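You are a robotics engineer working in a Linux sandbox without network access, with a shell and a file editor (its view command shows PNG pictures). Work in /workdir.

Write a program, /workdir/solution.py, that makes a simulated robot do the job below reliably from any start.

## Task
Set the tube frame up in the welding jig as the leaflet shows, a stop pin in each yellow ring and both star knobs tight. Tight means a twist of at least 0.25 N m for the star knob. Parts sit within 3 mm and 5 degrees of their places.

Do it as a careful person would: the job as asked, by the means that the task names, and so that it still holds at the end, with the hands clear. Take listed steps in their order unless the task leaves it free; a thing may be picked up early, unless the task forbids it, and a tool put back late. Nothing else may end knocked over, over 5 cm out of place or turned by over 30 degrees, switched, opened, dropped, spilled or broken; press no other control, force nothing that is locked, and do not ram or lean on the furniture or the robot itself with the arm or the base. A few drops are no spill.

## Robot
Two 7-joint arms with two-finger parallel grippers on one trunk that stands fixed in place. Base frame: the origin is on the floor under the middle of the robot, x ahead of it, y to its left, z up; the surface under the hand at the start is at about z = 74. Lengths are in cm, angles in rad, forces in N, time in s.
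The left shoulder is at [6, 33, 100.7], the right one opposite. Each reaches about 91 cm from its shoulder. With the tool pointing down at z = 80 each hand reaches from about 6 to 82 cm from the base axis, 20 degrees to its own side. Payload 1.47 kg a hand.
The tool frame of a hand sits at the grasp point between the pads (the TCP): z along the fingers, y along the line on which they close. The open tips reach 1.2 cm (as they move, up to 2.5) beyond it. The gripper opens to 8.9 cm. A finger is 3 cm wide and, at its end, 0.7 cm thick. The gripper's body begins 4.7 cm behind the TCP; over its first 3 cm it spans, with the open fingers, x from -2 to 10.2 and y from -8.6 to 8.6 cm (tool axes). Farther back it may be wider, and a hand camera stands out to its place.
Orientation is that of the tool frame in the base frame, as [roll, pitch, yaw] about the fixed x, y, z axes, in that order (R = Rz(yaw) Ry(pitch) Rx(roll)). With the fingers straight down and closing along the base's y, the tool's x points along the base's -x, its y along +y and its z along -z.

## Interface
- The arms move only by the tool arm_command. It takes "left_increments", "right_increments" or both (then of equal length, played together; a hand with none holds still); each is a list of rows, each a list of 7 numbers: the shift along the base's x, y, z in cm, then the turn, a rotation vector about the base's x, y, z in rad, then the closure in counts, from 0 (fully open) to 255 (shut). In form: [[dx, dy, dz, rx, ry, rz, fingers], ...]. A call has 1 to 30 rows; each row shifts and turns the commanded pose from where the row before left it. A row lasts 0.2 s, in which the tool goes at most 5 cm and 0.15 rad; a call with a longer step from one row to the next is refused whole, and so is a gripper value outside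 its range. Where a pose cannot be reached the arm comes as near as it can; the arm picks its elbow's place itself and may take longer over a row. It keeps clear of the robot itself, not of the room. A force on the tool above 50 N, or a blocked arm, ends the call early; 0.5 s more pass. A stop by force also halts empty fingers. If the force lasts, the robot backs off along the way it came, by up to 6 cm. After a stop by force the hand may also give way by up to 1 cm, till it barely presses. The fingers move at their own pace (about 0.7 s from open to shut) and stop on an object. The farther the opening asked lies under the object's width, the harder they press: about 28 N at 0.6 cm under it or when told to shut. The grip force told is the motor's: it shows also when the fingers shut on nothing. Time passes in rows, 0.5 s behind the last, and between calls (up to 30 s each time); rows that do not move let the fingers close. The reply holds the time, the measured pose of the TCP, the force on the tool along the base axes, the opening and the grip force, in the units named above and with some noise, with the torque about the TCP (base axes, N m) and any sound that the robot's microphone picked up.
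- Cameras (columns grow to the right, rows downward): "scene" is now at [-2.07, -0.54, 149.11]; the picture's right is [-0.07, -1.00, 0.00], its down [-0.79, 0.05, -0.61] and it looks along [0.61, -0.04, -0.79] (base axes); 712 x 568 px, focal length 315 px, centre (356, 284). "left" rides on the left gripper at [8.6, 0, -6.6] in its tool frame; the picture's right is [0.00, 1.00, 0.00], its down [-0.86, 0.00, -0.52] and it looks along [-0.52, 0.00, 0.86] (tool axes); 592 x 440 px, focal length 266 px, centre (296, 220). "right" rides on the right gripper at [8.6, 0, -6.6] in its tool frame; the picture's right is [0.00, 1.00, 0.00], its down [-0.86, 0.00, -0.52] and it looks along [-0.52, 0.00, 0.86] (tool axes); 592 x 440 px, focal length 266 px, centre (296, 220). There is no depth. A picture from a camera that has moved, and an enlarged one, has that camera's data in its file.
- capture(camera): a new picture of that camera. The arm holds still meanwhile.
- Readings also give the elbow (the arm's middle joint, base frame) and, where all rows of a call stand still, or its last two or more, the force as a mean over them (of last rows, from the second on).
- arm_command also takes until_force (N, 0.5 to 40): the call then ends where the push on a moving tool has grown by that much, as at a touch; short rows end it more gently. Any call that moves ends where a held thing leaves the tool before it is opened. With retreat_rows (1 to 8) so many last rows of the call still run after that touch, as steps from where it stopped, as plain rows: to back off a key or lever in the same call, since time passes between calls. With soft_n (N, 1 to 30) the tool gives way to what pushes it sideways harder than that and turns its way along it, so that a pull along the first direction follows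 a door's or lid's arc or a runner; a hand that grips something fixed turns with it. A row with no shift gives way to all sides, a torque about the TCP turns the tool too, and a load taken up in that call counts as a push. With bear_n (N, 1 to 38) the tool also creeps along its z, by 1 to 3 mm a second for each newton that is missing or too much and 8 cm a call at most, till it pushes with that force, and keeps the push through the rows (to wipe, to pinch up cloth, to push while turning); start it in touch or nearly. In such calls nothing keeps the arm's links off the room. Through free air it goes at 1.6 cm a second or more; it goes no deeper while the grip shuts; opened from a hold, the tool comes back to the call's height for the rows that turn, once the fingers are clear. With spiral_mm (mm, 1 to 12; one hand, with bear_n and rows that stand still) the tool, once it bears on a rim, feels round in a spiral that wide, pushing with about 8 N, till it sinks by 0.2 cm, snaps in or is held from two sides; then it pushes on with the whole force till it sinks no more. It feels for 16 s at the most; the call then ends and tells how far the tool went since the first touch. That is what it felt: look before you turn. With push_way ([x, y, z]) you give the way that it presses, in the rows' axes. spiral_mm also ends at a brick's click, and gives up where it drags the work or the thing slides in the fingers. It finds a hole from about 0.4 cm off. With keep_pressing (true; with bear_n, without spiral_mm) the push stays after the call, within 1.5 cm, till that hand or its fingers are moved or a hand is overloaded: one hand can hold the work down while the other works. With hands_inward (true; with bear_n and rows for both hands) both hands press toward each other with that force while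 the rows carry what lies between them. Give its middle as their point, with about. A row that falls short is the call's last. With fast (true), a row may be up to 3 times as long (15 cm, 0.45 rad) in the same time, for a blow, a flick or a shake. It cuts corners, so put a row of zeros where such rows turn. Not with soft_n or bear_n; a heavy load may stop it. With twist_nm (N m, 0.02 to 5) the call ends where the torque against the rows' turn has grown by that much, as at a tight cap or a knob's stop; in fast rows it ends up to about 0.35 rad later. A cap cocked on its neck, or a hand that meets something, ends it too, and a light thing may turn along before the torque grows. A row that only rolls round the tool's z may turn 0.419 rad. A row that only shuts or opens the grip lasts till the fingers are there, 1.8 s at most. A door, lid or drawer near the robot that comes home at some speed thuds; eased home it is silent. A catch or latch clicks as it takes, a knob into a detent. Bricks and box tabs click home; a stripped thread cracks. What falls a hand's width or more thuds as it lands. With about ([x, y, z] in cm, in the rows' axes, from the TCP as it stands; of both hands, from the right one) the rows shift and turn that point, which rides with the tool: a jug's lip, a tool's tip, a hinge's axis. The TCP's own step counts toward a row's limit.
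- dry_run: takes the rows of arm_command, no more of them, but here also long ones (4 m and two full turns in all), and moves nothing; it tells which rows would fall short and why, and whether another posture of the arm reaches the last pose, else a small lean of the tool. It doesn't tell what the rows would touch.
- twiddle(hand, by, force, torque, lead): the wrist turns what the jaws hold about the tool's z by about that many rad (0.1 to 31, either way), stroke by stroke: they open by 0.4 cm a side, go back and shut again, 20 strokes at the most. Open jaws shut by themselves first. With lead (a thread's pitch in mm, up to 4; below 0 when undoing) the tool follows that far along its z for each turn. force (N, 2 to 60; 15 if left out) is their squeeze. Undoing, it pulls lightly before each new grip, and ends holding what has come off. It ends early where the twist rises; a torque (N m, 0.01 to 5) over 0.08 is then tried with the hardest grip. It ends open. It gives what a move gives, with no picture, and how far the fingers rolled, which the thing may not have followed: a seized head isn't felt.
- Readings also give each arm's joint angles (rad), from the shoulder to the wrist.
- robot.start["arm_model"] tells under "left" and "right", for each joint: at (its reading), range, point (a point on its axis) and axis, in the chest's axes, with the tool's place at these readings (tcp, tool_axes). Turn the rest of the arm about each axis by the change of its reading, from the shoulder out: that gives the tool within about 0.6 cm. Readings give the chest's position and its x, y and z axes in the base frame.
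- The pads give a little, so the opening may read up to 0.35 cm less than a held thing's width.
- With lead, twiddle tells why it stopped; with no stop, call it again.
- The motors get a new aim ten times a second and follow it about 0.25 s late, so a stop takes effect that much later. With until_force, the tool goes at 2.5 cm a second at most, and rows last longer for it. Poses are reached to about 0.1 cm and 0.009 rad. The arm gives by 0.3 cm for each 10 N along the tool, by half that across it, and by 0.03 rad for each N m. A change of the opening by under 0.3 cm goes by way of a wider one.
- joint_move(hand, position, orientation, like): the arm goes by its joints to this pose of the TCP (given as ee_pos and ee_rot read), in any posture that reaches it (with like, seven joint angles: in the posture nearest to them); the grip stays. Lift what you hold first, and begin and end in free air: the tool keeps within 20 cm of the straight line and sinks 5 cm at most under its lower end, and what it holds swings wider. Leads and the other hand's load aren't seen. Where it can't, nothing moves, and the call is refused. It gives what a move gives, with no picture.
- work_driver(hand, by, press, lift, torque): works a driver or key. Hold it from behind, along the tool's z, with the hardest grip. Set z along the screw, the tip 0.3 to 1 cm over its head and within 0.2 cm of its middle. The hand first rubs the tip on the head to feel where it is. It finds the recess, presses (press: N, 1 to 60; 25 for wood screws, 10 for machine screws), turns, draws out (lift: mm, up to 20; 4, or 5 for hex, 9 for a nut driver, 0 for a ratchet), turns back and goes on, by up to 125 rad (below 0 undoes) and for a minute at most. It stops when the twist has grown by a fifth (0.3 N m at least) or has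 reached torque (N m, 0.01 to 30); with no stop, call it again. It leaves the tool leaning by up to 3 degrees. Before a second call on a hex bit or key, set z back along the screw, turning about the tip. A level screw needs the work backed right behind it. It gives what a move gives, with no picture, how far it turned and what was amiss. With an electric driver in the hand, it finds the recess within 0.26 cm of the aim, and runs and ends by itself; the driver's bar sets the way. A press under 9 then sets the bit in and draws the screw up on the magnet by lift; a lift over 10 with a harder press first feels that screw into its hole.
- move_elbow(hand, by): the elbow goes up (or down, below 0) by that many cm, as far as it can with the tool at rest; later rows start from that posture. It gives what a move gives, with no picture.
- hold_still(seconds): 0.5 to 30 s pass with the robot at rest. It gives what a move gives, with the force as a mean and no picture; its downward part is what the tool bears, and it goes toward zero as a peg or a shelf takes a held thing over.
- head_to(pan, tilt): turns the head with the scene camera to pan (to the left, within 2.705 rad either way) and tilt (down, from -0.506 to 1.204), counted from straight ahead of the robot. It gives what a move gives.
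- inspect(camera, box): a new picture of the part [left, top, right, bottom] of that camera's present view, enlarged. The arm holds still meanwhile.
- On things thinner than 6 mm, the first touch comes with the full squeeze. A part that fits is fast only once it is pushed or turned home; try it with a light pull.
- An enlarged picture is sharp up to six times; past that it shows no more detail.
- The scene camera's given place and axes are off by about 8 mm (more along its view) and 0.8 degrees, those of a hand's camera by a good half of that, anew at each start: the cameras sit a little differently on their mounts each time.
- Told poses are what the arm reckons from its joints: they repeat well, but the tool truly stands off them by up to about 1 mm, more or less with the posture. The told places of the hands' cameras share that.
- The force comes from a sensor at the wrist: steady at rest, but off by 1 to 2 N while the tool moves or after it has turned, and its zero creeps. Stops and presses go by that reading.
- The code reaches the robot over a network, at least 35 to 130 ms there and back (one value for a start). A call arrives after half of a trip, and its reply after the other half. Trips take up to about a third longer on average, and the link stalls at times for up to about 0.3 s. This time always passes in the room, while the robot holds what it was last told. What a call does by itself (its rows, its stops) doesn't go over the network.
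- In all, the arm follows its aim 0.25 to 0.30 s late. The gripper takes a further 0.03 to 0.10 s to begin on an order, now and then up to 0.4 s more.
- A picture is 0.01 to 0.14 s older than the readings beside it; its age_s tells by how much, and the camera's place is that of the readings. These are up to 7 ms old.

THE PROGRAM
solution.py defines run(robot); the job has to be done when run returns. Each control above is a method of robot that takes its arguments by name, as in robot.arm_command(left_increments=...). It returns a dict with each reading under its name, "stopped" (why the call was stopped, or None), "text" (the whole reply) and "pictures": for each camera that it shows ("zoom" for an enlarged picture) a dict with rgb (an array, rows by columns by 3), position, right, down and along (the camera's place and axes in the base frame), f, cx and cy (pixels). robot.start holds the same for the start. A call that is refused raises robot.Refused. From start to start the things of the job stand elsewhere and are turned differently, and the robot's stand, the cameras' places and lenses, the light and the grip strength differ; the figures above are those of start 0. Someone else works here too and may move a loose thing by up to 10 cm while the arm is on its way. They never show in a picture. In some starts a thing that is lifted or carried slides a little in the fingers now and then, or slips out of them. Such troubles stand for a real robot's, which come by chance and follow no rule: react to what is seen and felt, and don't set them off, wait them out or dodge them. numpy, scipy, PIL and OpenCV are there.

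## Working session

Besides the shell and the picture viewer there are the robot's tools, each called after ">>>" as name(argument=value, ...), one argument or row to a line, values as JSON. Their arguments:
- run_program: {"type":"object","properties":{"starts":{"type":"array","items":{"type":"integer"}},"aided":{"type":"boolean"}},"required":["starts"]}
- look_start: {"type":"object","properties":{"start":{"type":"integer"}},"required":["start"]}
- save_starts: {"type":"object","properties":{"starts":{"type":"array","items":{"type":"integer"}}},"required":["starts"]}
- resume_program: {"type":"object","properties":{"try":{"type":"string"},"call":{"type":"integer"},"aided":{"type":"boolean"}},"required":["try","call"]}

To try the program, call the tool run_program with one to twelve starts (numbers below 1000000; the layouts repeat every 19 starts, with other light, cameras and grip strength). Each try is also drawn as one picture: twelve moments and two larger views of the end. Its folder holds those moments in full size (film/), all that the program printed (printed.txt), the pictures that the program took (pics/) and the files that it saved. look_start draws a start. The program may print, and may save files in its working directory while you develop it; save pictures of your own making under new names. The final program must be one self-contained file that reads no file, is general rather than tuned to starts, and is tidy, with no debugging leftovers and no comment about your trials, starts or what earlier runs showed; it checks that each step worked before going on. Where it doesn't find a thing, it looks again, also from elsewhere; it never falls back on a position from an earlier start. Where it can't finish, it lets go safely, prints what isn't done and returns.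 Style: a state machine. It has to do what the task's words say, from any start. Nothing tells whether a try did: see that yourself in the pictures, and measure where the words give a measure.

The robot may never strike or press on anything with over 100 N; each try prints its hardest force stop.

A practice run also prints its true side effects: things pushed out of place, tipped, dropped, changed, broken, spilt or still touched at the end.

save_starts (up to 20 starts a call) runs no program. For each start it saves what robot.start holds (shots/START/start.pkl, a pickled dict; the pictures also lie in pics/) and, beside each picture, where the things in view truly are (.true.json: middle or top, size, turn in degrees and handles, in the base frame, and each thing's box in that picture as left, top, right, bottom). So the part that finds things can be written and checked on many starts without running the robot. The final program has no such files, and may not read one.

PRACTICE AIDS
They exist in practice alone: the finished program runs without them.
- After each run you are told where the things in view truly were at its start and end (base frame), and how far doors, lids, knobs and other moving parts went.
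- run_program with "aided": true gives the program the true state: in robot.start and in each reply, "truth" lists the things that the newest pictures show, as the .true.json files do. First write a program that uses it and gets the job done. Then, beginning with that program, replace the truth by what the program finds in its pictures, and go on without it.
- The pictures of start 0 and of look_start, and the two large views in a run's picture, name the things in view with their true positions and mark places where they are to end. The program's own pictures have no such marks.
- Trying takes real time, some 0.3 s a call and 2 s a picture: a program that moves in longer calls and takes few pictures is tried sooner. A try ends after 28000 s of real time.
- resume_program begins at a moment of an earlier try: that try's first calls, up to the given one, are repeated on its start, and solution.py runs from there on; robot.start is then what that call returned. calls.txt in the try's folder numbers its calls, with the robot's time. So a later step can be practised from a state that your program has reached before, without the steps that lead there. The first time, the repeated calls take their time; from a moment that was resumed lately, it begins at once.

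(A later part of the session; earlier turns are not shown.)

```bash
            arm = min(self.arms, key=lambda arm: abs(arm.shoulder[1] - spot[1]))
            self.clear_away(but=arm)
            if self.look_around(arm, np.r_[spot, TABLE], kind):
                return State.CHOOSE
        self.phantoms = []
        return State.SURVEY

    def look_around(self, arm, spot, kind):
        """Search round a spot from a hand's breadth or two above it; gives the part if one is there."""
        axes = [tool_axes(heading(spot - arm.shoulder), tilt) for tilt in (0.2, 0.5, 0.8)]
        poses = np.array([pose_at(spot - a @ (-2.8, 0, 12.2), a) for a in axes])
        arm.opening = FULL_OPENING
        arm.travel(poses[arm.strain(poses).argmin()], self.terrain(), land=False)
        view = arm.look()
        found = Search(view, self.things).find(kind, 1)
        sketch("around", [view], [(t.kind.shape, t.pose) for t in found])
        trace("around", spot, *[(t.pose[:3, 3], t.pose[:3, 2], t.support) for t in found])
        found = [t for t in found if t.support > 0.45]
        self.things += found
        return found[0] if found else None

    # Choosing

    def choose(self):
        kind = self.next_kind()
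        if self.setbacks >= MAX_SETBACKS or self.moves >= MAX_MOVES:
            return State.FINISH
        if kind is None:
            return State.TIGHTEN if self.slack_knobs() else State.FINISH if self.surveyed else State.SURVEY
        new_stage = kind in (LONG, CLAMP) and self.move.part and self.move.part.kind is not kind
        if new_stage and not self.surveyed:
            return State.SURVEY
        planner, places = Planner(self.things, self.arms), self.open_places(kind)
        parts = [part for part in self.loose(kind) if not planner.covered(part)]
        move = planner.next_move(parts, places) if parts else Move()
        if move.cost < np.inf:
            self.move = move
            return State.APPROACH
        if not self.surveyed:
            return State.SURVEY
        move = cheapest(planner.shove(part, places) for part in parts)
        if move.cost < np.inf:
            self.move = move
            return State.SHOVE
        return State.SEEK if self.searches < 5 else State.FINISH

    # Fetching

    def approach(self):
        """Measure the part from close by, and plan its move again with that."""
        part, arm = self.move.part, self.move.arm
        self.moves += 1
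        trace("move", part.kind.name, arm.name, self.move.cost, self.move.final, part.pose[:3, 3], part.pose[:3, 2], "to", self.move.goal[:3, 3], self.move.goal[:3, 2])
        if not self.examine(part, arm, self.move.pick):
            return State.CHOOSE
        planner = Planner(self.things, self.arms, favourite=arm)
        places = self.open_places(part.kind)
        if self.move.final:
            places = [place for place in places if apart(place, self.move.goal) < 2]
        if not places or part.placed:
            return State.CHOOSE
        self.move = planner.next_move([part], places)
        return State.GRIP if self.move.cost < np.inf and self.move.arm is arm else State.CHOOSE

    def examine(self, part, arm, tool):
        """Refine a part's pose from above that tool pose; False if it lies otherwise than was thought."""
        kind, terrain = part.kind, self.terrain()
        self.clear_away(but=arm)
        arm.opening = GRASPS[kind].width + 3.0
        arm.travel(shifted(tool, 6.0 * Z), terrain, land=False)
        points = carry(part.pose, kind.shape.points)
        views = [arm.look(points)]
        if not lies_square(kind, part.pose):
            asides = np.array([shifted(arm.pose, 2 * Z + side * 7 * arm.pose[:3, 1] * (1, 1, 0)) for side in (1, -1)])
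            costs = np.minimum(crowding(asides, arm.opening, terrain, arm.shoulder), 9) + arm.strain(asides)
            arm.travel(asides[costs.argmin()], terrain, land=False)
            views.append(arm.look(points))
        match = fit(kind.shape, part.pose, views, resting_moves(kind, part.pose, 0.7), self.solids(part))
        trace("examined", twist_between(part.pose, match.pose) * [1, 1, 1, 57, 57, 57], match.support, match.seen)
        sketch("examine", views, [(kind.shape, match.pose)])
        if match.support > CONVINCING:
            part.pose, part.support = match.pose, 1.0
            return True
        self.things.remove(part)
        self.phantoms.append(part)
        found = self.look_around(arm, part.pose[:3, 3], kind)
        if not found or apart(found.pose, part.pose) > 3:
            raise Setback(f"the {kind.name} is not where it was seen")
        return False

    def grip(self):
        move, part, arm = self.move, self.move.part, self.move.arm
        closing = move.pick[:3, 1]
        above = shifted(move.pick, 4.5 * unit(Z - closing[2] * closing))
        self.surveyed = False
        trace("grip", move.cost, move.openings, (inverse(part.pose) @ move.pick)[:3, 3], move.pick[:3, 2], move.put[:3, 2])
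        arm.opening = move.openings[0]
        arm.travel(above, self.terrain())
        arm.settle(above)
        if arm.feel([move.pick], 6.0) > 0.3:
            arm.shunned.append(move.pick)
            raise Setback(f"the fingers met something on the way down to the {part.kind.name}")
        width = arm.set_fingers(0.0)
        trace("width", width, arm.reading("ft_force"), twist_between(move.pick, arm.pose) * [1, 1, 1, 57, 57, 57])
        if abs(width - GRASPS[part.kind].width) > 0.3:
            arm.set_fingers(move.openings[0])
            raise Setback(f"the fingers shut to {width:.1f} cm, which is not the {part.kind.name}")
        self.held = inverse(arm.pose) @ part.pose
        self.held[1, 3] = 0.0
        self.goal = move.goal
        arm.go([above], step=1.5)
        self.check_hold()
        return State.CARRY

    def holding(self):
        return self.held is not None and self.move.arm.reading("width") > 1.0

    def check_hold(self):
        if not self.holding():
            raise Setback(f"the {self.move.part.kind.name} is no longer in the fingers")

    def carry(self):
        part, arm = self.move.part, self.move.arm
        height = HOVER[part.kind] - LET_GO.get(part.kind, 0) if self.move.final else 1.5
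        load = carry(self.held, part.kind.shape.points[::2])
        arm.travel(shifted(self.goal, height * Z) @ inverse(self.held), self.terrain(part), load)
        self.check_hold()
        return State.LOWER

    # Fitting

    def views_of(self, part, arm):
        """The part from the hand and from the head, both tied to the jig where it shows."""
        points = carry(part.pose, part.kind.shape.points)
        view = arm.look(np.r_[points, points * (1, 1, 0)], 5.0)
        if (abs(part.pose[:2, 3]) < (14, 22)).all():
            view = arm.sight_jig(view, part.pose[:3, 3] * (1, 1, 0), self.solids())
        return [view, self.head.look(points, 2.0, arm)]

    def measure_hold(self):
        """See how the part sits in the fingers."""
        part, arm = self.move.part, self.move.arm
        shape, part.pose = part.kind.shape, arm.pose @ self.held
        views = self.views_of(part, arm)
        pose, (side, closing, ahead) = arm.pose @ self.held, arm.pose[:3, :3].T
        matches = []
        for slide, swing, handicap in ((0.25, 0.1, 0.0), (1.0, 0.3, 0.03), (1.5, 1.0, 0.06)):
            turns = [swing / shape.radius * closing, 0.1 / max(shape.radius, 5) * Z]
            turns += [0.3 * pose[:3, 2]] * (part.kind is KNOB)
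            match = fit(shape, pose, views, freedoms([slide * side, 0.2 * closing, slide * ahead], turns), self.solids(part))
            matches.append((match.support - handicap, match.pose))
            trace("hold", (twist_between(pose, match.pose).reshape(2, 3) @ arm.pose[:3, :3]).ravel() * [1, 1, 1, 57, 57, 57], match.support, match.seen)
        support, pose = max(matches, key=lambda entry: entry[0])
        sketch("hold", views, [(shape, pose), (PLATE_FACE, np.eye(4))])
        if support < 0.3:
            raise Setback(f"cannot see how the {part.kind.name} sits in the fingers")
        part.pose, self.held = pose, inverse(arm.pose) @ pose

    def lower(self):
        part, arm, kind = self.move.part, self.move.arm, self.move.part.kind
        final = self.move.final
        seat = shifted(self.goal, -Z * LET_GO[PIN]) if kind is PIN and (final or self.goal[2, 2] < 0.5) else self.goal
        height = (HOVER[kind] - LET_GO[KNOB] * (kind is KNOB)) if final else 1.5
        aside, *heights = LEAD_IN.get(kind, (0, 0, 0)) if final else (0, 0, 0)
        for attempt in range(4):
            for _ in range(3):
                self.measure_hold()
                seat = part.nearest_alike(seat)
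                home = seat @ inverse(self.held)
                entry = shifted(home, aside * seat[:3, 1])
                hover = shifted(entry, height * Z)
                change = np.hypot(*(hover - arm.pose)[:2, 3]) + 10 * angle_between(hover, arm.pose)
                if not np.isfinite(crowding(hover[None], GRASPS[kind].width, self.terrain(part), arm.shoulder)[0]):
                    raise Setback(f"the {kind.name} has turned too far in the fingers")
                arm.settle(hover)
                if change < 0.8:
                    break
            fingers = carry(home, arm.model.fingers)
            stay = max(-0.2, (self.terrain(part).height(fingers) + 0.15 - fingers[:, 2]).max())
            way = [shifted(entry, heights[0] * Z), shifted(home, heights[1] * Z)] if aside else []
            arm.feel(way + [shifted(home, stay * Z)], 8.0 if kind is LONG else 5.0, step=0.3)
            self.check_hold()
            left = arm.pose[2, 3] - home[2, 3] - max(stay, 0)
            trace("lowered", kind.name, attempt, "stay", stay, "left", left, arm.reading("ft_force"), twist_between(home, arm.pose) * [1, 1, 1, 57, 57, 57])
            if left > 0.4 and final and attempt and kind not in LEAD_IN:
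                arm.follow([arm.pose] * 3, bear_n=9, spiral_mm=3 + attempt, push_way=[0, 0, -1])
                self.check_hold()
                left = arm.pose[2, 3] - home[2, 3] - max(stay, 0)
                trace("spiral left", left, twist_between(home, arm.pose))
            if left <= 0.4 or not final:
                return State.RELEASE
            arm.go([shifted(arm.pose, Z * (hover - arm.pose)[2, 3])], step=1.5)
        raise Setback(f"the {kind.name} does not go into its place")

    def release(self):
        """Let go, lift the hand and see where the part has come to rest."""
        part, arm, kind = self.move.part, self.move.arm, self.move.part.kind
        part.pose, self.held = arm.pose @ self.held, None
        arm.set_fingers(self.move.openings[1])
        arm.go([shifted(arm.pose, 5.0 * Z)], step=1.5)
        rest = part.nearest_alike(self.goal)
        if self.move.final and kind is not KNOB:
            rest[2, 3] = kind.places[0][2, 3]
        elif not self.move.final:
            rest[2, 3] = TABLE + kind.shape.drop(rest[:3, :3])
        part.pose = rest
        if not self.move.final:
            return State.CHOOSE
        views = self.views_of(part, arm)
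        moves = np.r_[resting_moves(kind, rest, 0.1 if kind is PIN else 0.4), freedoms([0.6 * Z])]
        match = fit(kind.shape, rest, views, moves, self.solids(part))
        trace("rests", kind.name, twist_between(rest, match.pose) * [1, 1, 1, 57, 57, 57], match.support, match.seen)
        sketch("rests", views, [(kind.shape, match.pose)])
        if match.support < 0.35:
            self.things.remove(part)
            raise Setback(f"the {kind.name} does not show in its place")
        part.pose = match.pose
        return State.CHOOSE

    def shove(self):
        """Push a part that cannot be gripped where it lies to where it can."""
        move, arm = self.move, self.move.arm
        self.moves += 1
        before = move.part.pose
        if not self.examine(move.part, arm, move.pick):
            return State.CHOOSE
        start, end = (shifted(pose, (move.part.pose - before)[:3, 3] * (1, 1, 0)) for pose in (move.pick, move.put))
        self.surveyed = False
        arm.opening = move.openings[0]
        arm.travel(shifted(start, 4.5 * Z), self.terrain())
        if arm.feel([start], 6.0) > 0.3 or arm.feel([end], 14.0) > 1.0:
            arm.shunned.append(start)
        arm.go([shifted(arm.pose, 0.5 * unit((start - end)[:3, 3]))], step=1.5)
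        arm.go([shifted(arm.pose, 8.0 * Z)])
        return State.SURVEY

    def tighten(self):
        knob = self.slack_knobs()[0]
        place = min(KNOB.places, key=lambda place: apart(place, knob.pose))
        arm = min(self.arms, key=lambda arm: np.linalg.norm(place[:3, 3] - arm.shoulder))
        self.moves += 1
        self.surveyed = False
        self.clear_away(but=arm)
        flats = heading(knob.pose[:3, 0]) + np.pi / 2
        outward = heading(place[:3, 3] - arm.shoulder)
        tool = pose_at((*place[:2, 3], knob.pose[2, 3] + finger_tip(GRASPS[KNOB].width) - 0.9),
                       tool_axes(outward + wrap(flats - outward, np.pi / 5)))
        arm.opening = 6.5
        arm.travel(shifted(tool, 4.0 * Z), self.terrain())
        self.views_of(knob, arm)
        arm.settle(shifted(tool, 4.0 * Z))
        if arm.feel([tool], 6.0) > 0.3:
            raise Setback("the fingers met something on the way down to the star knob")
        for _ in range(6):
            reply = arm.call("twiddle", hand=arm.name, by=25.0, force=20.0, torque=KNOB_TORQUE, lead=1.25)
            trace("twiddle", reply["stopped"], reply.get("fingers rolled"), arm.pose[:3, 3], arm.reading("torque"))
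            if "rose to the torque" in (reply["stopped"] or ""):
                knob.tight = True
                break
        arm.go([shifted(arm.pose, 5.0 * Z)], step=1.5)
        arm.travel(shifted(tool, 4.0 * Z), self.terrain())
        knob.pose = knob.nearest_alike(place)
        views = self.views_of(knob, arm)
        match = fit(KNOB.shape, knob.pose, views, freedoms([0.2 * X, 0.2 * Y, 0.9 * Z], [0.63 * Z]), self.solids(knob))
        trace("tightened", twist_between(knob.pose, match.pose), match.support)
        sketch("tight", views, [(KNOB.shape, match.pose)])
        knob.pose = match.pose
        knob.tight = knob.tight and match.support > 0.35 and apart(match.pose, place) < 0.4
        if not knob.tight:
            raise Setback("the star knob is not screwed down")
        return State.CHOOSE

    # Ending

    def recover(self):
        """Put down whatever is held, lift the hands clear and start again from a fresh look."""
        if self.holding():
            self.put_aside()
        self.held = None
        for arm in self.arms:
            if not arm.parked and arm.pose[2, 3] < 14:
                if arm.opening < arm.reading("width") - 0.3:
                    arm.set_fingers(arm.reading("width") + 0.8)
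                arm.follow(paced([arm.pose, shifted(arm.pose, Z * (14 - arm.pose[2, 3]))], 2.0))
        return State.SURVEY if self.calibrated else State.CALIBRATE

    def put_aside(self):
        part, arm = self.move.part, self.move.arm
        terrain = self.terrain(part)
        arm.go([shifted(arm.pose, 4.0 * Z)], step=1.5)
        part.pose = arm.pose @ self.held
        spot = free_spot(part.kind, part.pose[:3, :3], terrain, self.arms)
        tool = (part.pose if spot is None else spot) @ inverse(self.held)
        arm.travel(shifted(tool, 5.0 * Z), terrain, carry(self.held, 1.2 * part.kind.shape.points[::2]) + 2 * Z)
        arm.feel([shifted(tool, -0.3 * Z)], 8.0)
        self.held = None

    def finish(self):
        self.clear_away()
        return State.END


KNOB_TORQUE = 0.45
SEEK_SPOTS = [(15, 8), (15, -12), (0, 25), (26, 32), (5, 50), (-24, 42), (-5, 0), (-26, 0),
              (0, -27), (26, -32), (5, -48), (-24, -42)]


def run(robot):
    JigJob(robot).run()
E
python3 - <<'E'
s=open('/workdir/src/g_plan.py').read()
a=s.index('    def lay_bys(');b=s.index('    def toward(')
s=s[:a]+'''    def lay_bys(self, kind):
        """Poses in which a part can be put down and taken afresh."""
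        rotations = [FLAT] * (kind in (PIN, KNOB))
        if kind is not KNOB:
            rotations += products(spins(Z, 8), [turn(Y * np.pi / 2) if kind is PIN else FLAT])
        for rotation in rotations:
            spot = free_spot(kind, rotation, self.terrain(), self.arms)
            if spot is not None:
                yield shifted(spot, Z * LET_GO[PIN]) if rotation[2, 2] < 0.5 else spot

    def covered(self, part):
        """Whether another part lies on this one."""
        top = carry(part.pose, 0.8 * part.kind.shape.points) + 0.7 * Z
        return any(t.pose[2, 3] > part.pose[2, 3] + 1 and (hull.distance(top) < 0).any()
                   for t in self.things if t.kind in ORDER for hull in t.solids)

'''+s[b:]
s=s.replace('''class Planner:
    """Plans for one arrangement of the things."""

    def __init__(self, things, arms):
        self.things, self.arms = things, arms
''','''def free_spot(kind, rotation, terrain, arms):
    """The pose of a part so turned on free bench between the arms, or None."""
    between = (-20, np.mean([arm.shoulder[1] for arm in arms]), TABLE)
    spots = np.mgrid[-31:-16:1.0, -40:41:1.0, TABLE:TABLE + 1].reshape(3, -1).T
    spots = spots[np.argsort(np.linalg.norm((spots - between) * (1.5, 1, 1), axis=1))]
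    under = spots[:, None] + kind.shape.points[::7] @ rotation.T
    crowded = sum(((terrain.height(under, margin) > TABLE) | ~on_bench(under, margin)).any(1) for margin in (1.0, 2.0, 4.0))
    return pose_at(spots[crowded.argmin()] + Z * kind.shape.drop(rotation), rotation) if crowded.min() < 3 else None


class Planner:
    """Plans for one arrangement of the things; the favourite arm, if any, is to stay much as it stands."""

    def __init__(self, things, arms, favourite=None):
        self.things, self.arms, self.favourite = things, arms, favourite
''')
s=s.replace('''            costs = GRASPS[part.kind].costs + take.costs + leave.costs
''','''            costs = GRASPS[part.kind].costs + take.costs + leave.costs + 0.3 * arm.parked + 30 * max(0.5 - part.support, 0)
            if self.favourite and arm is not self.favourite and start is part.pose:
                costs += 3.0
''')
s=s.replace('the favourite arm, if any, is to stay much as it stands','the favourite arm, if any, has first call')
open('/workdir/src/g_plan.py','w').write(s)
s=open('/workdir/src/c_view.py').read()
s=s.replace('''    _, redness, blueness = cv2.split(view.tones)
    yellow = (blueness + 1.5 * np.maximum(redness - 0.15, 0) < -0.62) & (abs(redness - 0.1) < 0.3)
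''','').replace("cv2.findContours(yellow.astype","cv2.findContours(view.yellow.astype")
s=s.replace('''    @cached_property
    def contrast(self):''','''    @property
    def yellow(self):
        _, redness, blueness = cv2.split(self.tones)
        return (blueness + 1.5 * np.maximum(redness - 0.15, 0) < -0.62) & (abs(redness - 0.1) < 0.3)

    @cached_property
    def contrast(self):''')
open('/workdir/src/c_view.py','w').write(s)
E
cat > dev/tail.py <<'E'


import pickle, time, traceback
np.set_printoptions(precision=2, suppress=True, linewidth=200)
_LOG = open("trace.txt", "w")
_N = [0]
def _fmt(a):
    if isinstance(a, (float, np.floating)): return "%.2f" % a
    if isinstance(a, tuple): return "(" + " ".join(map(_fmt, a)) + ")"
    if isinstance(a, (list, np.ndarray)): return "[" + " ".join("%.2f" % x for x in np.ravel(a)) + "]"
    return str(a)
def trace(*a):
    _LOG.write(" ".join(map(_fmt, a)) + "\n"); _LOG.flush()
_print = print
def print(*a):
    trace("!!", *a); _print(*a)
def sketch(name, views, items):
    _N[0] += 1
    trace("sketch", _N[0], name)
    names = {id(k.shape): k.name for k in ORDER + (RACK, LEAFLET)}
    vs = [dict(picture=dict(v.picture, rgb=cv2.imencode(".png", v.rgb)[1]), eye=v.eye, axes=v.axes, screens=[(h.planes, h.corners) for h in v.screens]) for v in views]
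    job = _JOB[0]
    pickle.dump(dict(name=name, views=vs, items=[(names.get(id(s), "face"), p) for s, p in items], things=[(t.kind.name, t.pose, t is job.move.part) for t in job.things],
                     tool=job.move.arm.pose if job.move.arm else None, held=job.held), open("sk%03d.pkl" % _N[0], "wb"))
_JOB = []
def run(robot):
    t0 = time.time()
    _JOB.append(JigJob(robot))
    try:
        _JOB[0].run()
    except Exception:
        print(traceback.format_exc())
    _print("real", round(time.time() - t0), "clock", _JOB[0].link.readings["clock"], "moves", _JOB[0].moves)
E
cat > dev/build.py <<'E'
"""python3 dev/build.py [final] [extra.py ...]"""
import sys,glob,re
src=''.join(open(f).read().rstrip('\n')+'\n'+('\n' if i else '\n') for i,f in enumerate(sorted(glob.glob('/workdir/src/*.py'))))
src=re.sub(r'\n{4,}','\n\n\n',src).rstrip('\n')+'\n'
if 'final' in sys.argv:
    src=''.join(l for l in src.splitlines(True) if not re.match(r'\s*(trace|sketch)\(',l))
else:
    src+=open('/workdir/dev/tail.py').read()+''.join(open(f).read() for f in sys.argv[1:])
compile(src,'solution.py','exec');open('/workdir/solution.py','w').write(src);print(src.count('\n'),'lines')
E
cat >> dev/lib.py <<'E'
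def trace(*a): pass
def sketch(*a): pass
KN={k.name:k for k in ORDER+(RACK,LEAFLET)}
def load_sketch(run,n):
    d=pickle.load(open(sorted(glob.glob(f'/workdir/runs/*{run}'))[-1]+'/sk%03d.pkl'%n,'rb'));vs=[]
    for e in d['views']:
        v=View(dict(e['picture'],rgb=cv2.imdecode(e['picture']['rgb'],1)),screens=[Hull(*h) for h in e['screens']]);v.eye,v.axes=e['eye'],e['axes'];vs.append(v)
    d['views']=vs;d['items']=[(KN[n].shape if n in KN else PLATE_FACE,p) for n,p in d['items']]
    d['others']=[Thing(KN[n],p) for n,p,me in d['things'] if not me];d['part']=next((Thing(KN[n],p) for n,p,me in d['things'] if me),None)
    return d
E
cat > dev/sk.py <<'E'
"""python3 dev/sk.py 012_start3 cols width n1 n2 ..."""
from lib import *
ims=[]
for n in sys.argv[4:]:
    d=load_sketch(sys.argv[1],int(n))
    ims+=[label(draw(v,d['items']),n+' '+d['name']) for v in d['views']]
mont(ims,'pics/m.png',int(sys.argv[2]),int(sys.argv[3]))
E
cat > dev/x_short.py <<'E'
MAX_MOVES = 3
MAX_SETBACKS = 2
E
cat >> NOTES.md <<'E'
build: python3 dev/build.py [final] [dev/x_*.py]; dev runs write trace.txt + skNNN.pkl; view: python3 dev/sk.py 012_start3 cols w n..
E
python3 dev/build.py dev/x_short.py; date
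```

```text
1890 lines
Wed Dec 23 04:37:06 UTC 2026
```

>>> run_program(
  starts=[16],
)

```text
start 16: the program ran to its end; ended at 238 s after 140 calls; force stops 0; side effects: none; picture: runs/012_start16/film.png
truly, at the start (base frame, cm): stop pin middle [42.2, 4.1, 76.0], turned 152.0 degrees; stop pin middle [76.4, 25.9, 76.0], turned 122.0 degrees; stop pin middle [34.5, 7.5, 76.0], turned -76.0 degrees; stop pin middle [33.1, 29.2, 76.0], turned -178.0 degrees; stop pin middle [43.0, 23.5, 76.0], turned 6.0 degrees; stop pin middle [69.8, 37.7, 76.0], turned 170.0 degrees; stop pin middle [35.2, 20.3, 76.0], turned 149.0 degrees; stop pin middle [64.6, 49.8, 76.0], turned 54.0 degrees; stop pin middle [87.9, 31.1, 76.0], turned 122.0 degrees; stop pin middle [44.8, 42.7, 76.0], turned -116.0 degrees; long mitred tube middle [68.2, -24.6, 75.2], turned 0.0 degrees; short mitred tube middle [55.0, -40.1, 75.2], turned -23.0 degrees; clamp bar middle [56.2, 36.4, 74.6], turned -89.0 degrees; long mitred tube middle [64.5, -31.3, 75.2], turned 0.0 degrees; short mitred tube middle [32.5, -16.0, 75.2], turned -59.0 degrees; clamp bar middle [60.3, 43.1, 74.6], turned -89.0 degrees
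truly, at the end (base frame, cm): stop pin middle [42.2, 4.1, 76.0], turned 152.0 degrees; stop pin middle [76.4, 25.9, 76.0], turned 122.0 degrees; stop pin middle [51.5, -12.9, 77.0], turned -79.0 degrees; stop pin middle [33.1, 29.2, 76.0], turned -178.0 degrees; stop pin middle [56.5, 17.0, 77.0], turned 10.0 degrees; stop pin middle [69.8, 37.7, 76.0], turned 170.0 degrees; stop pin middle [35.2, 20.3, 76.0], turned 149.0 degrees; stop pin middle [64.6, 49.8, 76.0], turned 54.0 degrees; stop pin middle [87.9, 31.1, 76.0], turned 122.0 degrees; stop pin middle [66.5, 17.0, 77.0], turned -145.0 degrees; long mitred tube middle [68.2, -24.6, 75.2], turned 0.0 degrees; short mitred tube middle [55.0, -40.1, 75.2], turned -23.0 degrees; clamp bar middle [56.2, 36.4, 74.6], turned -89.0 degrees; long mitred tube middle [64.5, -31.3, 75.2], turned 0.0 degrees; short mitred tube middle [32.5, -16.0, 75.2], turned -59.0 degrees; clamp bar middle [60.3, 43.1, 74.6], turned -89.0 degrees
Not done: 7 x stop pin not in place
Not done: 2 x long tube not in place
Not done: 2 x short tube not in place
Not done: 1 x cross tube not in place
Not done: 2 x clamp bar not in place
Not done: 2 x star knob not in place
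real 272 clock 238.0 moves 3
```

```bash
cd /workdir && ls && wc -l src/*.py && cat runs/012_start16/trace.txt | head -150
```

```text
data
dev
pics
runs
shots
solution.py
src
start0
tr.py
  201 src/a_base.py
  126 src/b_shapes.py
  220 src/c_view.py
   67 src/d_fit.py
  200 src/e_find.py
  138 src/f_hand.py
  184 src/g_plan.py
  232 src/h_arm.py
  482 src/i_job.py
 1850 total
== CALIBRATE 0.00
calibrate 36 [-0.10 -0.70 0.10 0.00 -0.00 0.00 -4.47 -0.02 -0.02 0.00] 0.15 [61.25 -0.57 77.23] -0.05
travel left [-1.28 27.57 23.77] top 23.77 ends 0.00 0.00
joints [-0.10 0.24 0.25 1.62 -0.07 1.29 0.15] [18.00 33.01 127.91]
calibrate 37 [-0.40 0.23 -0.23 0.00 -0.00 -0.00 -4.13 0.13 -0.05 0.00] 0.14 [61.59 -0.42 77.20] 0.04
travel right [-1.61 -26.58 23.80] top 23.80 ends 0.00 0.00
joints [-0.13 0.22 0.27 1.65 -0.06 1.27 0.15] [17.51 -33.09 128.19]
calibrate 10 [-0.18 0.46 0.67 0.03 -0.00 -0.00 0.00 -0.00 0.00 0.00] 0.02 [61.42 -0.49 77.21] -0.01
== SURVEY 79.40
sketch 1 survey
found (leaflet [19.66 -0.83 -3.25] 1.00 0.69) (pin rack [-1.49 29.02 -0.35] 1.00 0.68) (star knob [-18.78 49.88 -1.50] 1.00 0.72) (star knob [12.53 46.84 -1.50] 1.00 0.70) (clamp bar [-1.19 43.54 -2.65] 1.00 0.87) (clamp bar [-5.32 36.90 -2.65] 1.00 0.83) (long tube [3.00 -30.82 -2.00] 1.00 0.79) (long tube [6.71 -24.18 -2.00] 1.00 0.77) (short tube [-28.99 -15.51 -2.00] 1.00 0.85) (short tube [-6.50 -39.59 -2.00] 1.00 0.77) (cross tube [11.10 -42.40 -2.00] 1.00 0.75) (stop pin [-27.03 7.95 -1.10] 1.00 0.71) (stop pin [-28.43 29.68 -1.10] 1.00 0.69) (stop pin [-26.27 20.76 -1.10] 1.00 0.66) (stop pin [-19.33 4.54 -1.10] 1.00 0.66) (stop pin [-16.69 43.18 -1.10] 1.00 0.62) (stop pin [-18.51 23.96 -1.10] 1.00 0.62) (stop pin [3.18 50.33 -1.10] 1.00 0.58) (stop pin [26.50 31.55 -1.10] 1.00 0.56) (stop pin [15.01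 26.39 -1.10] 1.00 0.56) (stop pin [8.41 38.18 -1.10] 1.00 0.52)
== CHOOSE 79.40
== APPROACH 79.40
move stop pin left 0.30 True [-16.69 43.18 -1.10] [0.00 0.00 1.00] to [5.00 17.50 0.70] [0.00 0.00 1.00]
travel left [-16.69 43.18 6.89] top 23.85 ends 0.00 0.00
joints [-0.08 -0.03 -0.17 2.48 -0.01 0.69 0.02] [10.19 34.20 130.11]
examined [-0.00 -0.04 0.00 0.00 0.00 0.00] 0.73 1.00
sketch 2 examine
== GRIP 108.20
grip 0.00 (4.00 4.00) [0.00 0.00 1.99] [0.00 0.00 -1.00] [0.00 0.00 -1.00]
travel left [-16.69 43.14 5.39] top 6.86 ends 0.00 0.00
joints [-0.08 0.01 -0.16 2.48 -0.01 0.65 0.03] [11.51 34.31 129.90]
settled [0.00 -0.02 0.04 -0.09 -0.02 -0.05]
width 2.36 [0.00 -0.30 0.00] [0.02 -0.02 0.04 -0.09 -0.02 -0.05]
== CARRY 121.80
travel left [5.02 17.50 5.03] top 5.58 ends 0.00 0.55
joints [0.21 0.67 0.07 1.52 -0.05 0.95 0.03] [27.69 28.09 120.42]
== LOWER 125.70
jig [0.03 -0.01 0.03] [-0.12 0.05 -0.03] 0.86 0.20
hold [0.39 0.01 -0.05 -0.00 -0.00 0.00] 0.62 1.26
hold [0.39 0.01 -0.05 -0.00 0.07 0.00] 0.62 1.27
hold [0.39 0.01 -0.05 -0.00 0.07 0.00] 0.62 1.27
sketch 3 hold
settled [0.09 0.01 -0.01 0.16 0.12 -0.06]
stopped stopped in row 7 (left hand): the force on the tool changed by as much as was asked; the commanded pose now lies on the row's line, as far along as the tool got [0.20 0.20 -0.30] [0.06 -0.02 1.55 0.00 0.00 -0.00]
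lowered stop pin 0 stay 0.66 left 1.55 [0.20 0.20 -0.30] [0.06 -0.02 2.21 0.16 0.12 -0.06]
jig [0.01 0.02 -0.00] [-0.08 0.00 0.03] 0.86 0.22
hold [-0.00 -0.00 -0.00 0.00 -0.23 0.00] 0.62 1.28
hold [-0.00 -0.00 -0.00 0.00 -0.26 0.00] 0.62 1.28
hold [-0.00 -0.00 -0.00 0.00 -0.27 0.00] 0.62 1.28
sketch 4 hold
settled [-0.00 -0.01 -0.07 0.29 0.34 0.46]
stopped stopped in row 7 (left hand): the force on the tool changed by as much as was asked; the commanded pose now lies on the row's line, as far along as the tool got [-0.10 0.00 0.50] [0.00 -0.02 1.60 0.00 -0.00 -0.00]
lowered stop pin 1 stay 0.67 left 1.60 [-0.10 0.00 0.50] [0.00 -0.02 2.27 0.23 -0.11 -0.05]
stopped stopped in row 3 (left hand): it sank and bears again, or is held from two sides; the commanded pose is now the measured one [1.00 -0.70 0.50] [0.27 -0.02 -1.66 -0.00 -0.01 -0.00]
spiral left -0.06 [0.27 -0.05 0.61 0.00 -0.01 -0.00]
== RELEASE 142.60
jig [-0.02 -0.03 0.03] [-0.04 -0.00 0.01] 0.90 0.18
rests stop pin [0.01 -0.04 0.02 0.00 0.00 0.00] 0.76 1.55
sketch 5 rests
== CHOOSE 146.20
== APPROACH 146.20
move stop pin left 0.00 True [-18.51 23.96 -1.10] [0.00 0.00 1.00] to [-5.00 17.50 0.70] [0.00 0.00 1.00]
travel left [-18.51 23.96 6.89] top 7.51 ends 0.00 0.00
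joints [0.17 -0.08 0.09 2.53 0.01 0.69 -0.01] [8.90 32.01 130.28]
examined [-0.04 0.02 0.00 0.00 0.00 0.00] 0.64 1.00
sketch 6 examine
== GRIP 153.30
grip 0.00 (4.00 4.00) [0.00 0.00 1.99] [0.00 0.00 -1.00] [0.00 0.00 -1.00]
travel left [-18.55 23.98 5.39] top 6.91 ends 0.00 0.00
joints [0.17 -0.04 0.09 2.54 0.00 0.64 -0.01] [10.00 31.91 130.20]
settled [-0.01 -0.01 0.00 0.12 0.09 0.04]
width 2.40 [-0.30 0.00 0.10] [0.03 -0.02 0.03 -0.34 -0.03 -0.07]
== CARRY 163.80
travel left [-4.96 17.50 5.02] top 5.57 ends 0.00 0.55
joints [0.21 0.38 0.11 1.99 -0.05 0.77 0.08] [21.29 29.18 126.01]
== LOWER 166.60
jig [-0.01 -0.00 0.01] [-0.12 -0.10 -0.07] 0.87 0.16
hold [0.38 0.01 -0.03 0.00 0.17 -0.01] 0.60 1.25
hold [0.38 0.01 -0.03 0.00 0.26 -0.01] 0.60 1.25
hold [0.38 0.01 -0.03 0.00 0.25 -0.01] 0.60 1.25
sketch 7 hold
settled [-0.02 -0.05 0.03 0.06 -0.13 -0.10]
stopped stopped in row 7 (left hand): the force on the tool changed by as much as was asked; the commanded pose now lies on the row's line, as far along as the tool got [0.10 0.10 -0.10] [0.02 -0.07 1.56 0.00 -0.00 -0.00]
lowered stop pin 0 stay 0.66 left 1.56 [0.10 0.10 -0.10] [0.02 -0.07 2.22 0.18 -0.16 -0.10]
jig [0.01 0.00 -0.01] [-0.11 -0.07 0.02] 0.88 0.17
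hold [-0.00 0.00 0.00 0.00 -0.15 -0.01] 0.62 1.25
hold [-0.00 0.00 0.00 0.00 -0.16 -0.01] 0.62 1.25
hold [-0.00 0.00 0.00 0.00 -0.17 -0.01] 0.62 1.25
sketch 8 hold
settled [-0.03 -0.05 -0.01 -0.20 0.08 0.39]
stopped stopped in row 7 (left hand): the force on the tool changed by as much as was asked; the commanded pose now lies on the row's line, as far along as the tool got [0.10 -0.10 0.00] [0.05 -0.04 1.57 -0.00 0.00 0.01]
lowered stop pin 1 stay 0.66 left 1.57 [0.10 -0.10 0.00] [0.05 -0.04 2.24 -0.20 0.08 0.39]
stopped stopped in row 3 (left hand): it sank and bears again, or is held from two sides; the commanded pose is now the measured one [0.60 0.00 0.10] [0.28 0.02 -1.61 0.01 -0.01 0.00]
spiral left -0.04 [0.32 -0.03 0.63 0.01 -0.01 0.01]
== RELEASE 184.40
jig [0.00 0.01 -0.01] [0.07 -0.02 0.04] 0.88 0.15
rests stop pin [0.04 0.01 0.02 0.00 0.00 0.00] 0.78 1.51
sketch 9 rests
== CHOOSE 187.90
== APPROACH 187.90
move stop pin left 0.00 True [-27.03 7.95 -1.10] [0.00 0.00 1.00] to [-10.00 -12.50 0.70] [0.00 0.00 1.00]
travel left [-27.03 7.95 6.89] top 7.43 ends 0.00 0.00
joints [0.41 -0.08 0.33 2.53 0.04 0.69 -0.08] [7.61 30.40 130.29]
examined [0.03 0.02 0.00 0.00 0.00 0.00] 0.65 1.00
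sketch 10 examine
== GRIP 194.40
grip 0.00 (4.00 4.00) [0.00 0.00 1.99] [0.00 0.00 -1.00] [0.00 0.00 -1.00]
travel left [-27.00 7.98 5.39] top 6.92 ends 0.00 0.00
joints [0.40 -0.04 0.33 2.53 0.02 0.65 -0.07] [8.90 29.91 130.21]
settled [-0.05 -0.06 0.04 0.10 0.23 -0.15]
width 2.36 [-0.20 -0.30 0.10] [-0.04 0.02 0.08 0.06 -0.23 -0.15]
== CARRY 207.60
travel left [-10.04 -12.47 5.07] top 5.62 ends 0.00 0.55
joints [0.59 0.76 0.28 1.39 -0.23 1.01 0.12] [25.01 18.40 118.43]
== LOWER 211.00
jig [0.03 -0.00 0.05] [0.04 -0.01 0.07] 0.88 0.18
hold [0.35 0.02 -0.08 0.00 -0.04 -0.01] 0.60 1.22
hold [0.36 0.02 -0.08 0.00 0.02 -0.01] 0.60 1.22
hold [0.36 0.02 -0.08 0.00 0.03 -0.01] 0.60 1.22
sketch 11 hold
settled [-0.02 0.01 -0.01 0.07 0.36 -0.05]
stopped stopped in row 8 (left hand): the force on the tool changed by as much as was asked; the commanded pose now lies on the row's line, as far along as the tool got [1.80 -1.80 0.50] [0.15 -0.05 1.33 -0.01 -0.01 -0.00]
lowered stop pin 0 stay 0.66 left 1.33 [1.80 -1.80 0.50] [0.15 -0.05 1.99 -0.34 -0.68 -0.04]
jig [-0.01 -0.01 0.02] [0.03 -0.01 0.00] 0.87 0.19
hold [0.01 0.00 -0.01 -0.00 -0.13 0.01] 0.59 1.22
hold [0.01 0.00 -0.01 -0.00 -0.14 0.01] 0.59 1.22
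hold [0.01 0.00 -0.01 -0.00 -0.14 0.01] 0.59 1.22
sketch 12 hold
settled [-0.05 -0.02 0.02 0.01 -0.31 -0.06]
stopped stopped in row 7 (left hand): the force on the tool changed by as much as was asked; the commanded pose now lies on the row's line, as far along as the tool got [0.50 0.20 -0.50] [0.03 -0.02 1.52 0.00 -0.01 -0.00]
lowered stop pin 1 stay 0.67 left 1.52 [0.50 0.20 -0.50] [0.03 -0.02 2.19 0.01 -0.31 -0.06]
stopped stopped in row 3 (left hand): it sank and bears again, or is held from two sides; the commanded pose is now the measured one [0.80 -0.20 1.00] [0.23 -0.10 -1.63 -0.01 0.01 -0.00]
spiral left -0.11 [0.26 -0.13 0.56 -0.01 0.00 -0.00]
== RELEASE 227.70
jig [0.00 0.02 0.01] [0.01 0.01 -0.02] 0.91 0.16
rests stop pin [-0.02 0.03 0.01 0.00 0.00 0.00] 0.77 1.46
sketch 13 rests
== CHOOSE 231.30
== FINISH 231.30
travel left [-1.28 27.57 23.77] top 23.77 ends 0.00 0.00
joints [0.10 0.24 0.02 1.62 -0.01 1.28 0.12] [17.91 31.69 128.01]
!! Not done: 7 x stop pin not in place
!! Not done: 2 x long tube not in place
!! Not done: 2 x short tube not in place
!! Not done: 1 x cross tube not in place
!! Not done: 2 x clamp bar not in place
!! Not done: 2 x star knob not in place
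```

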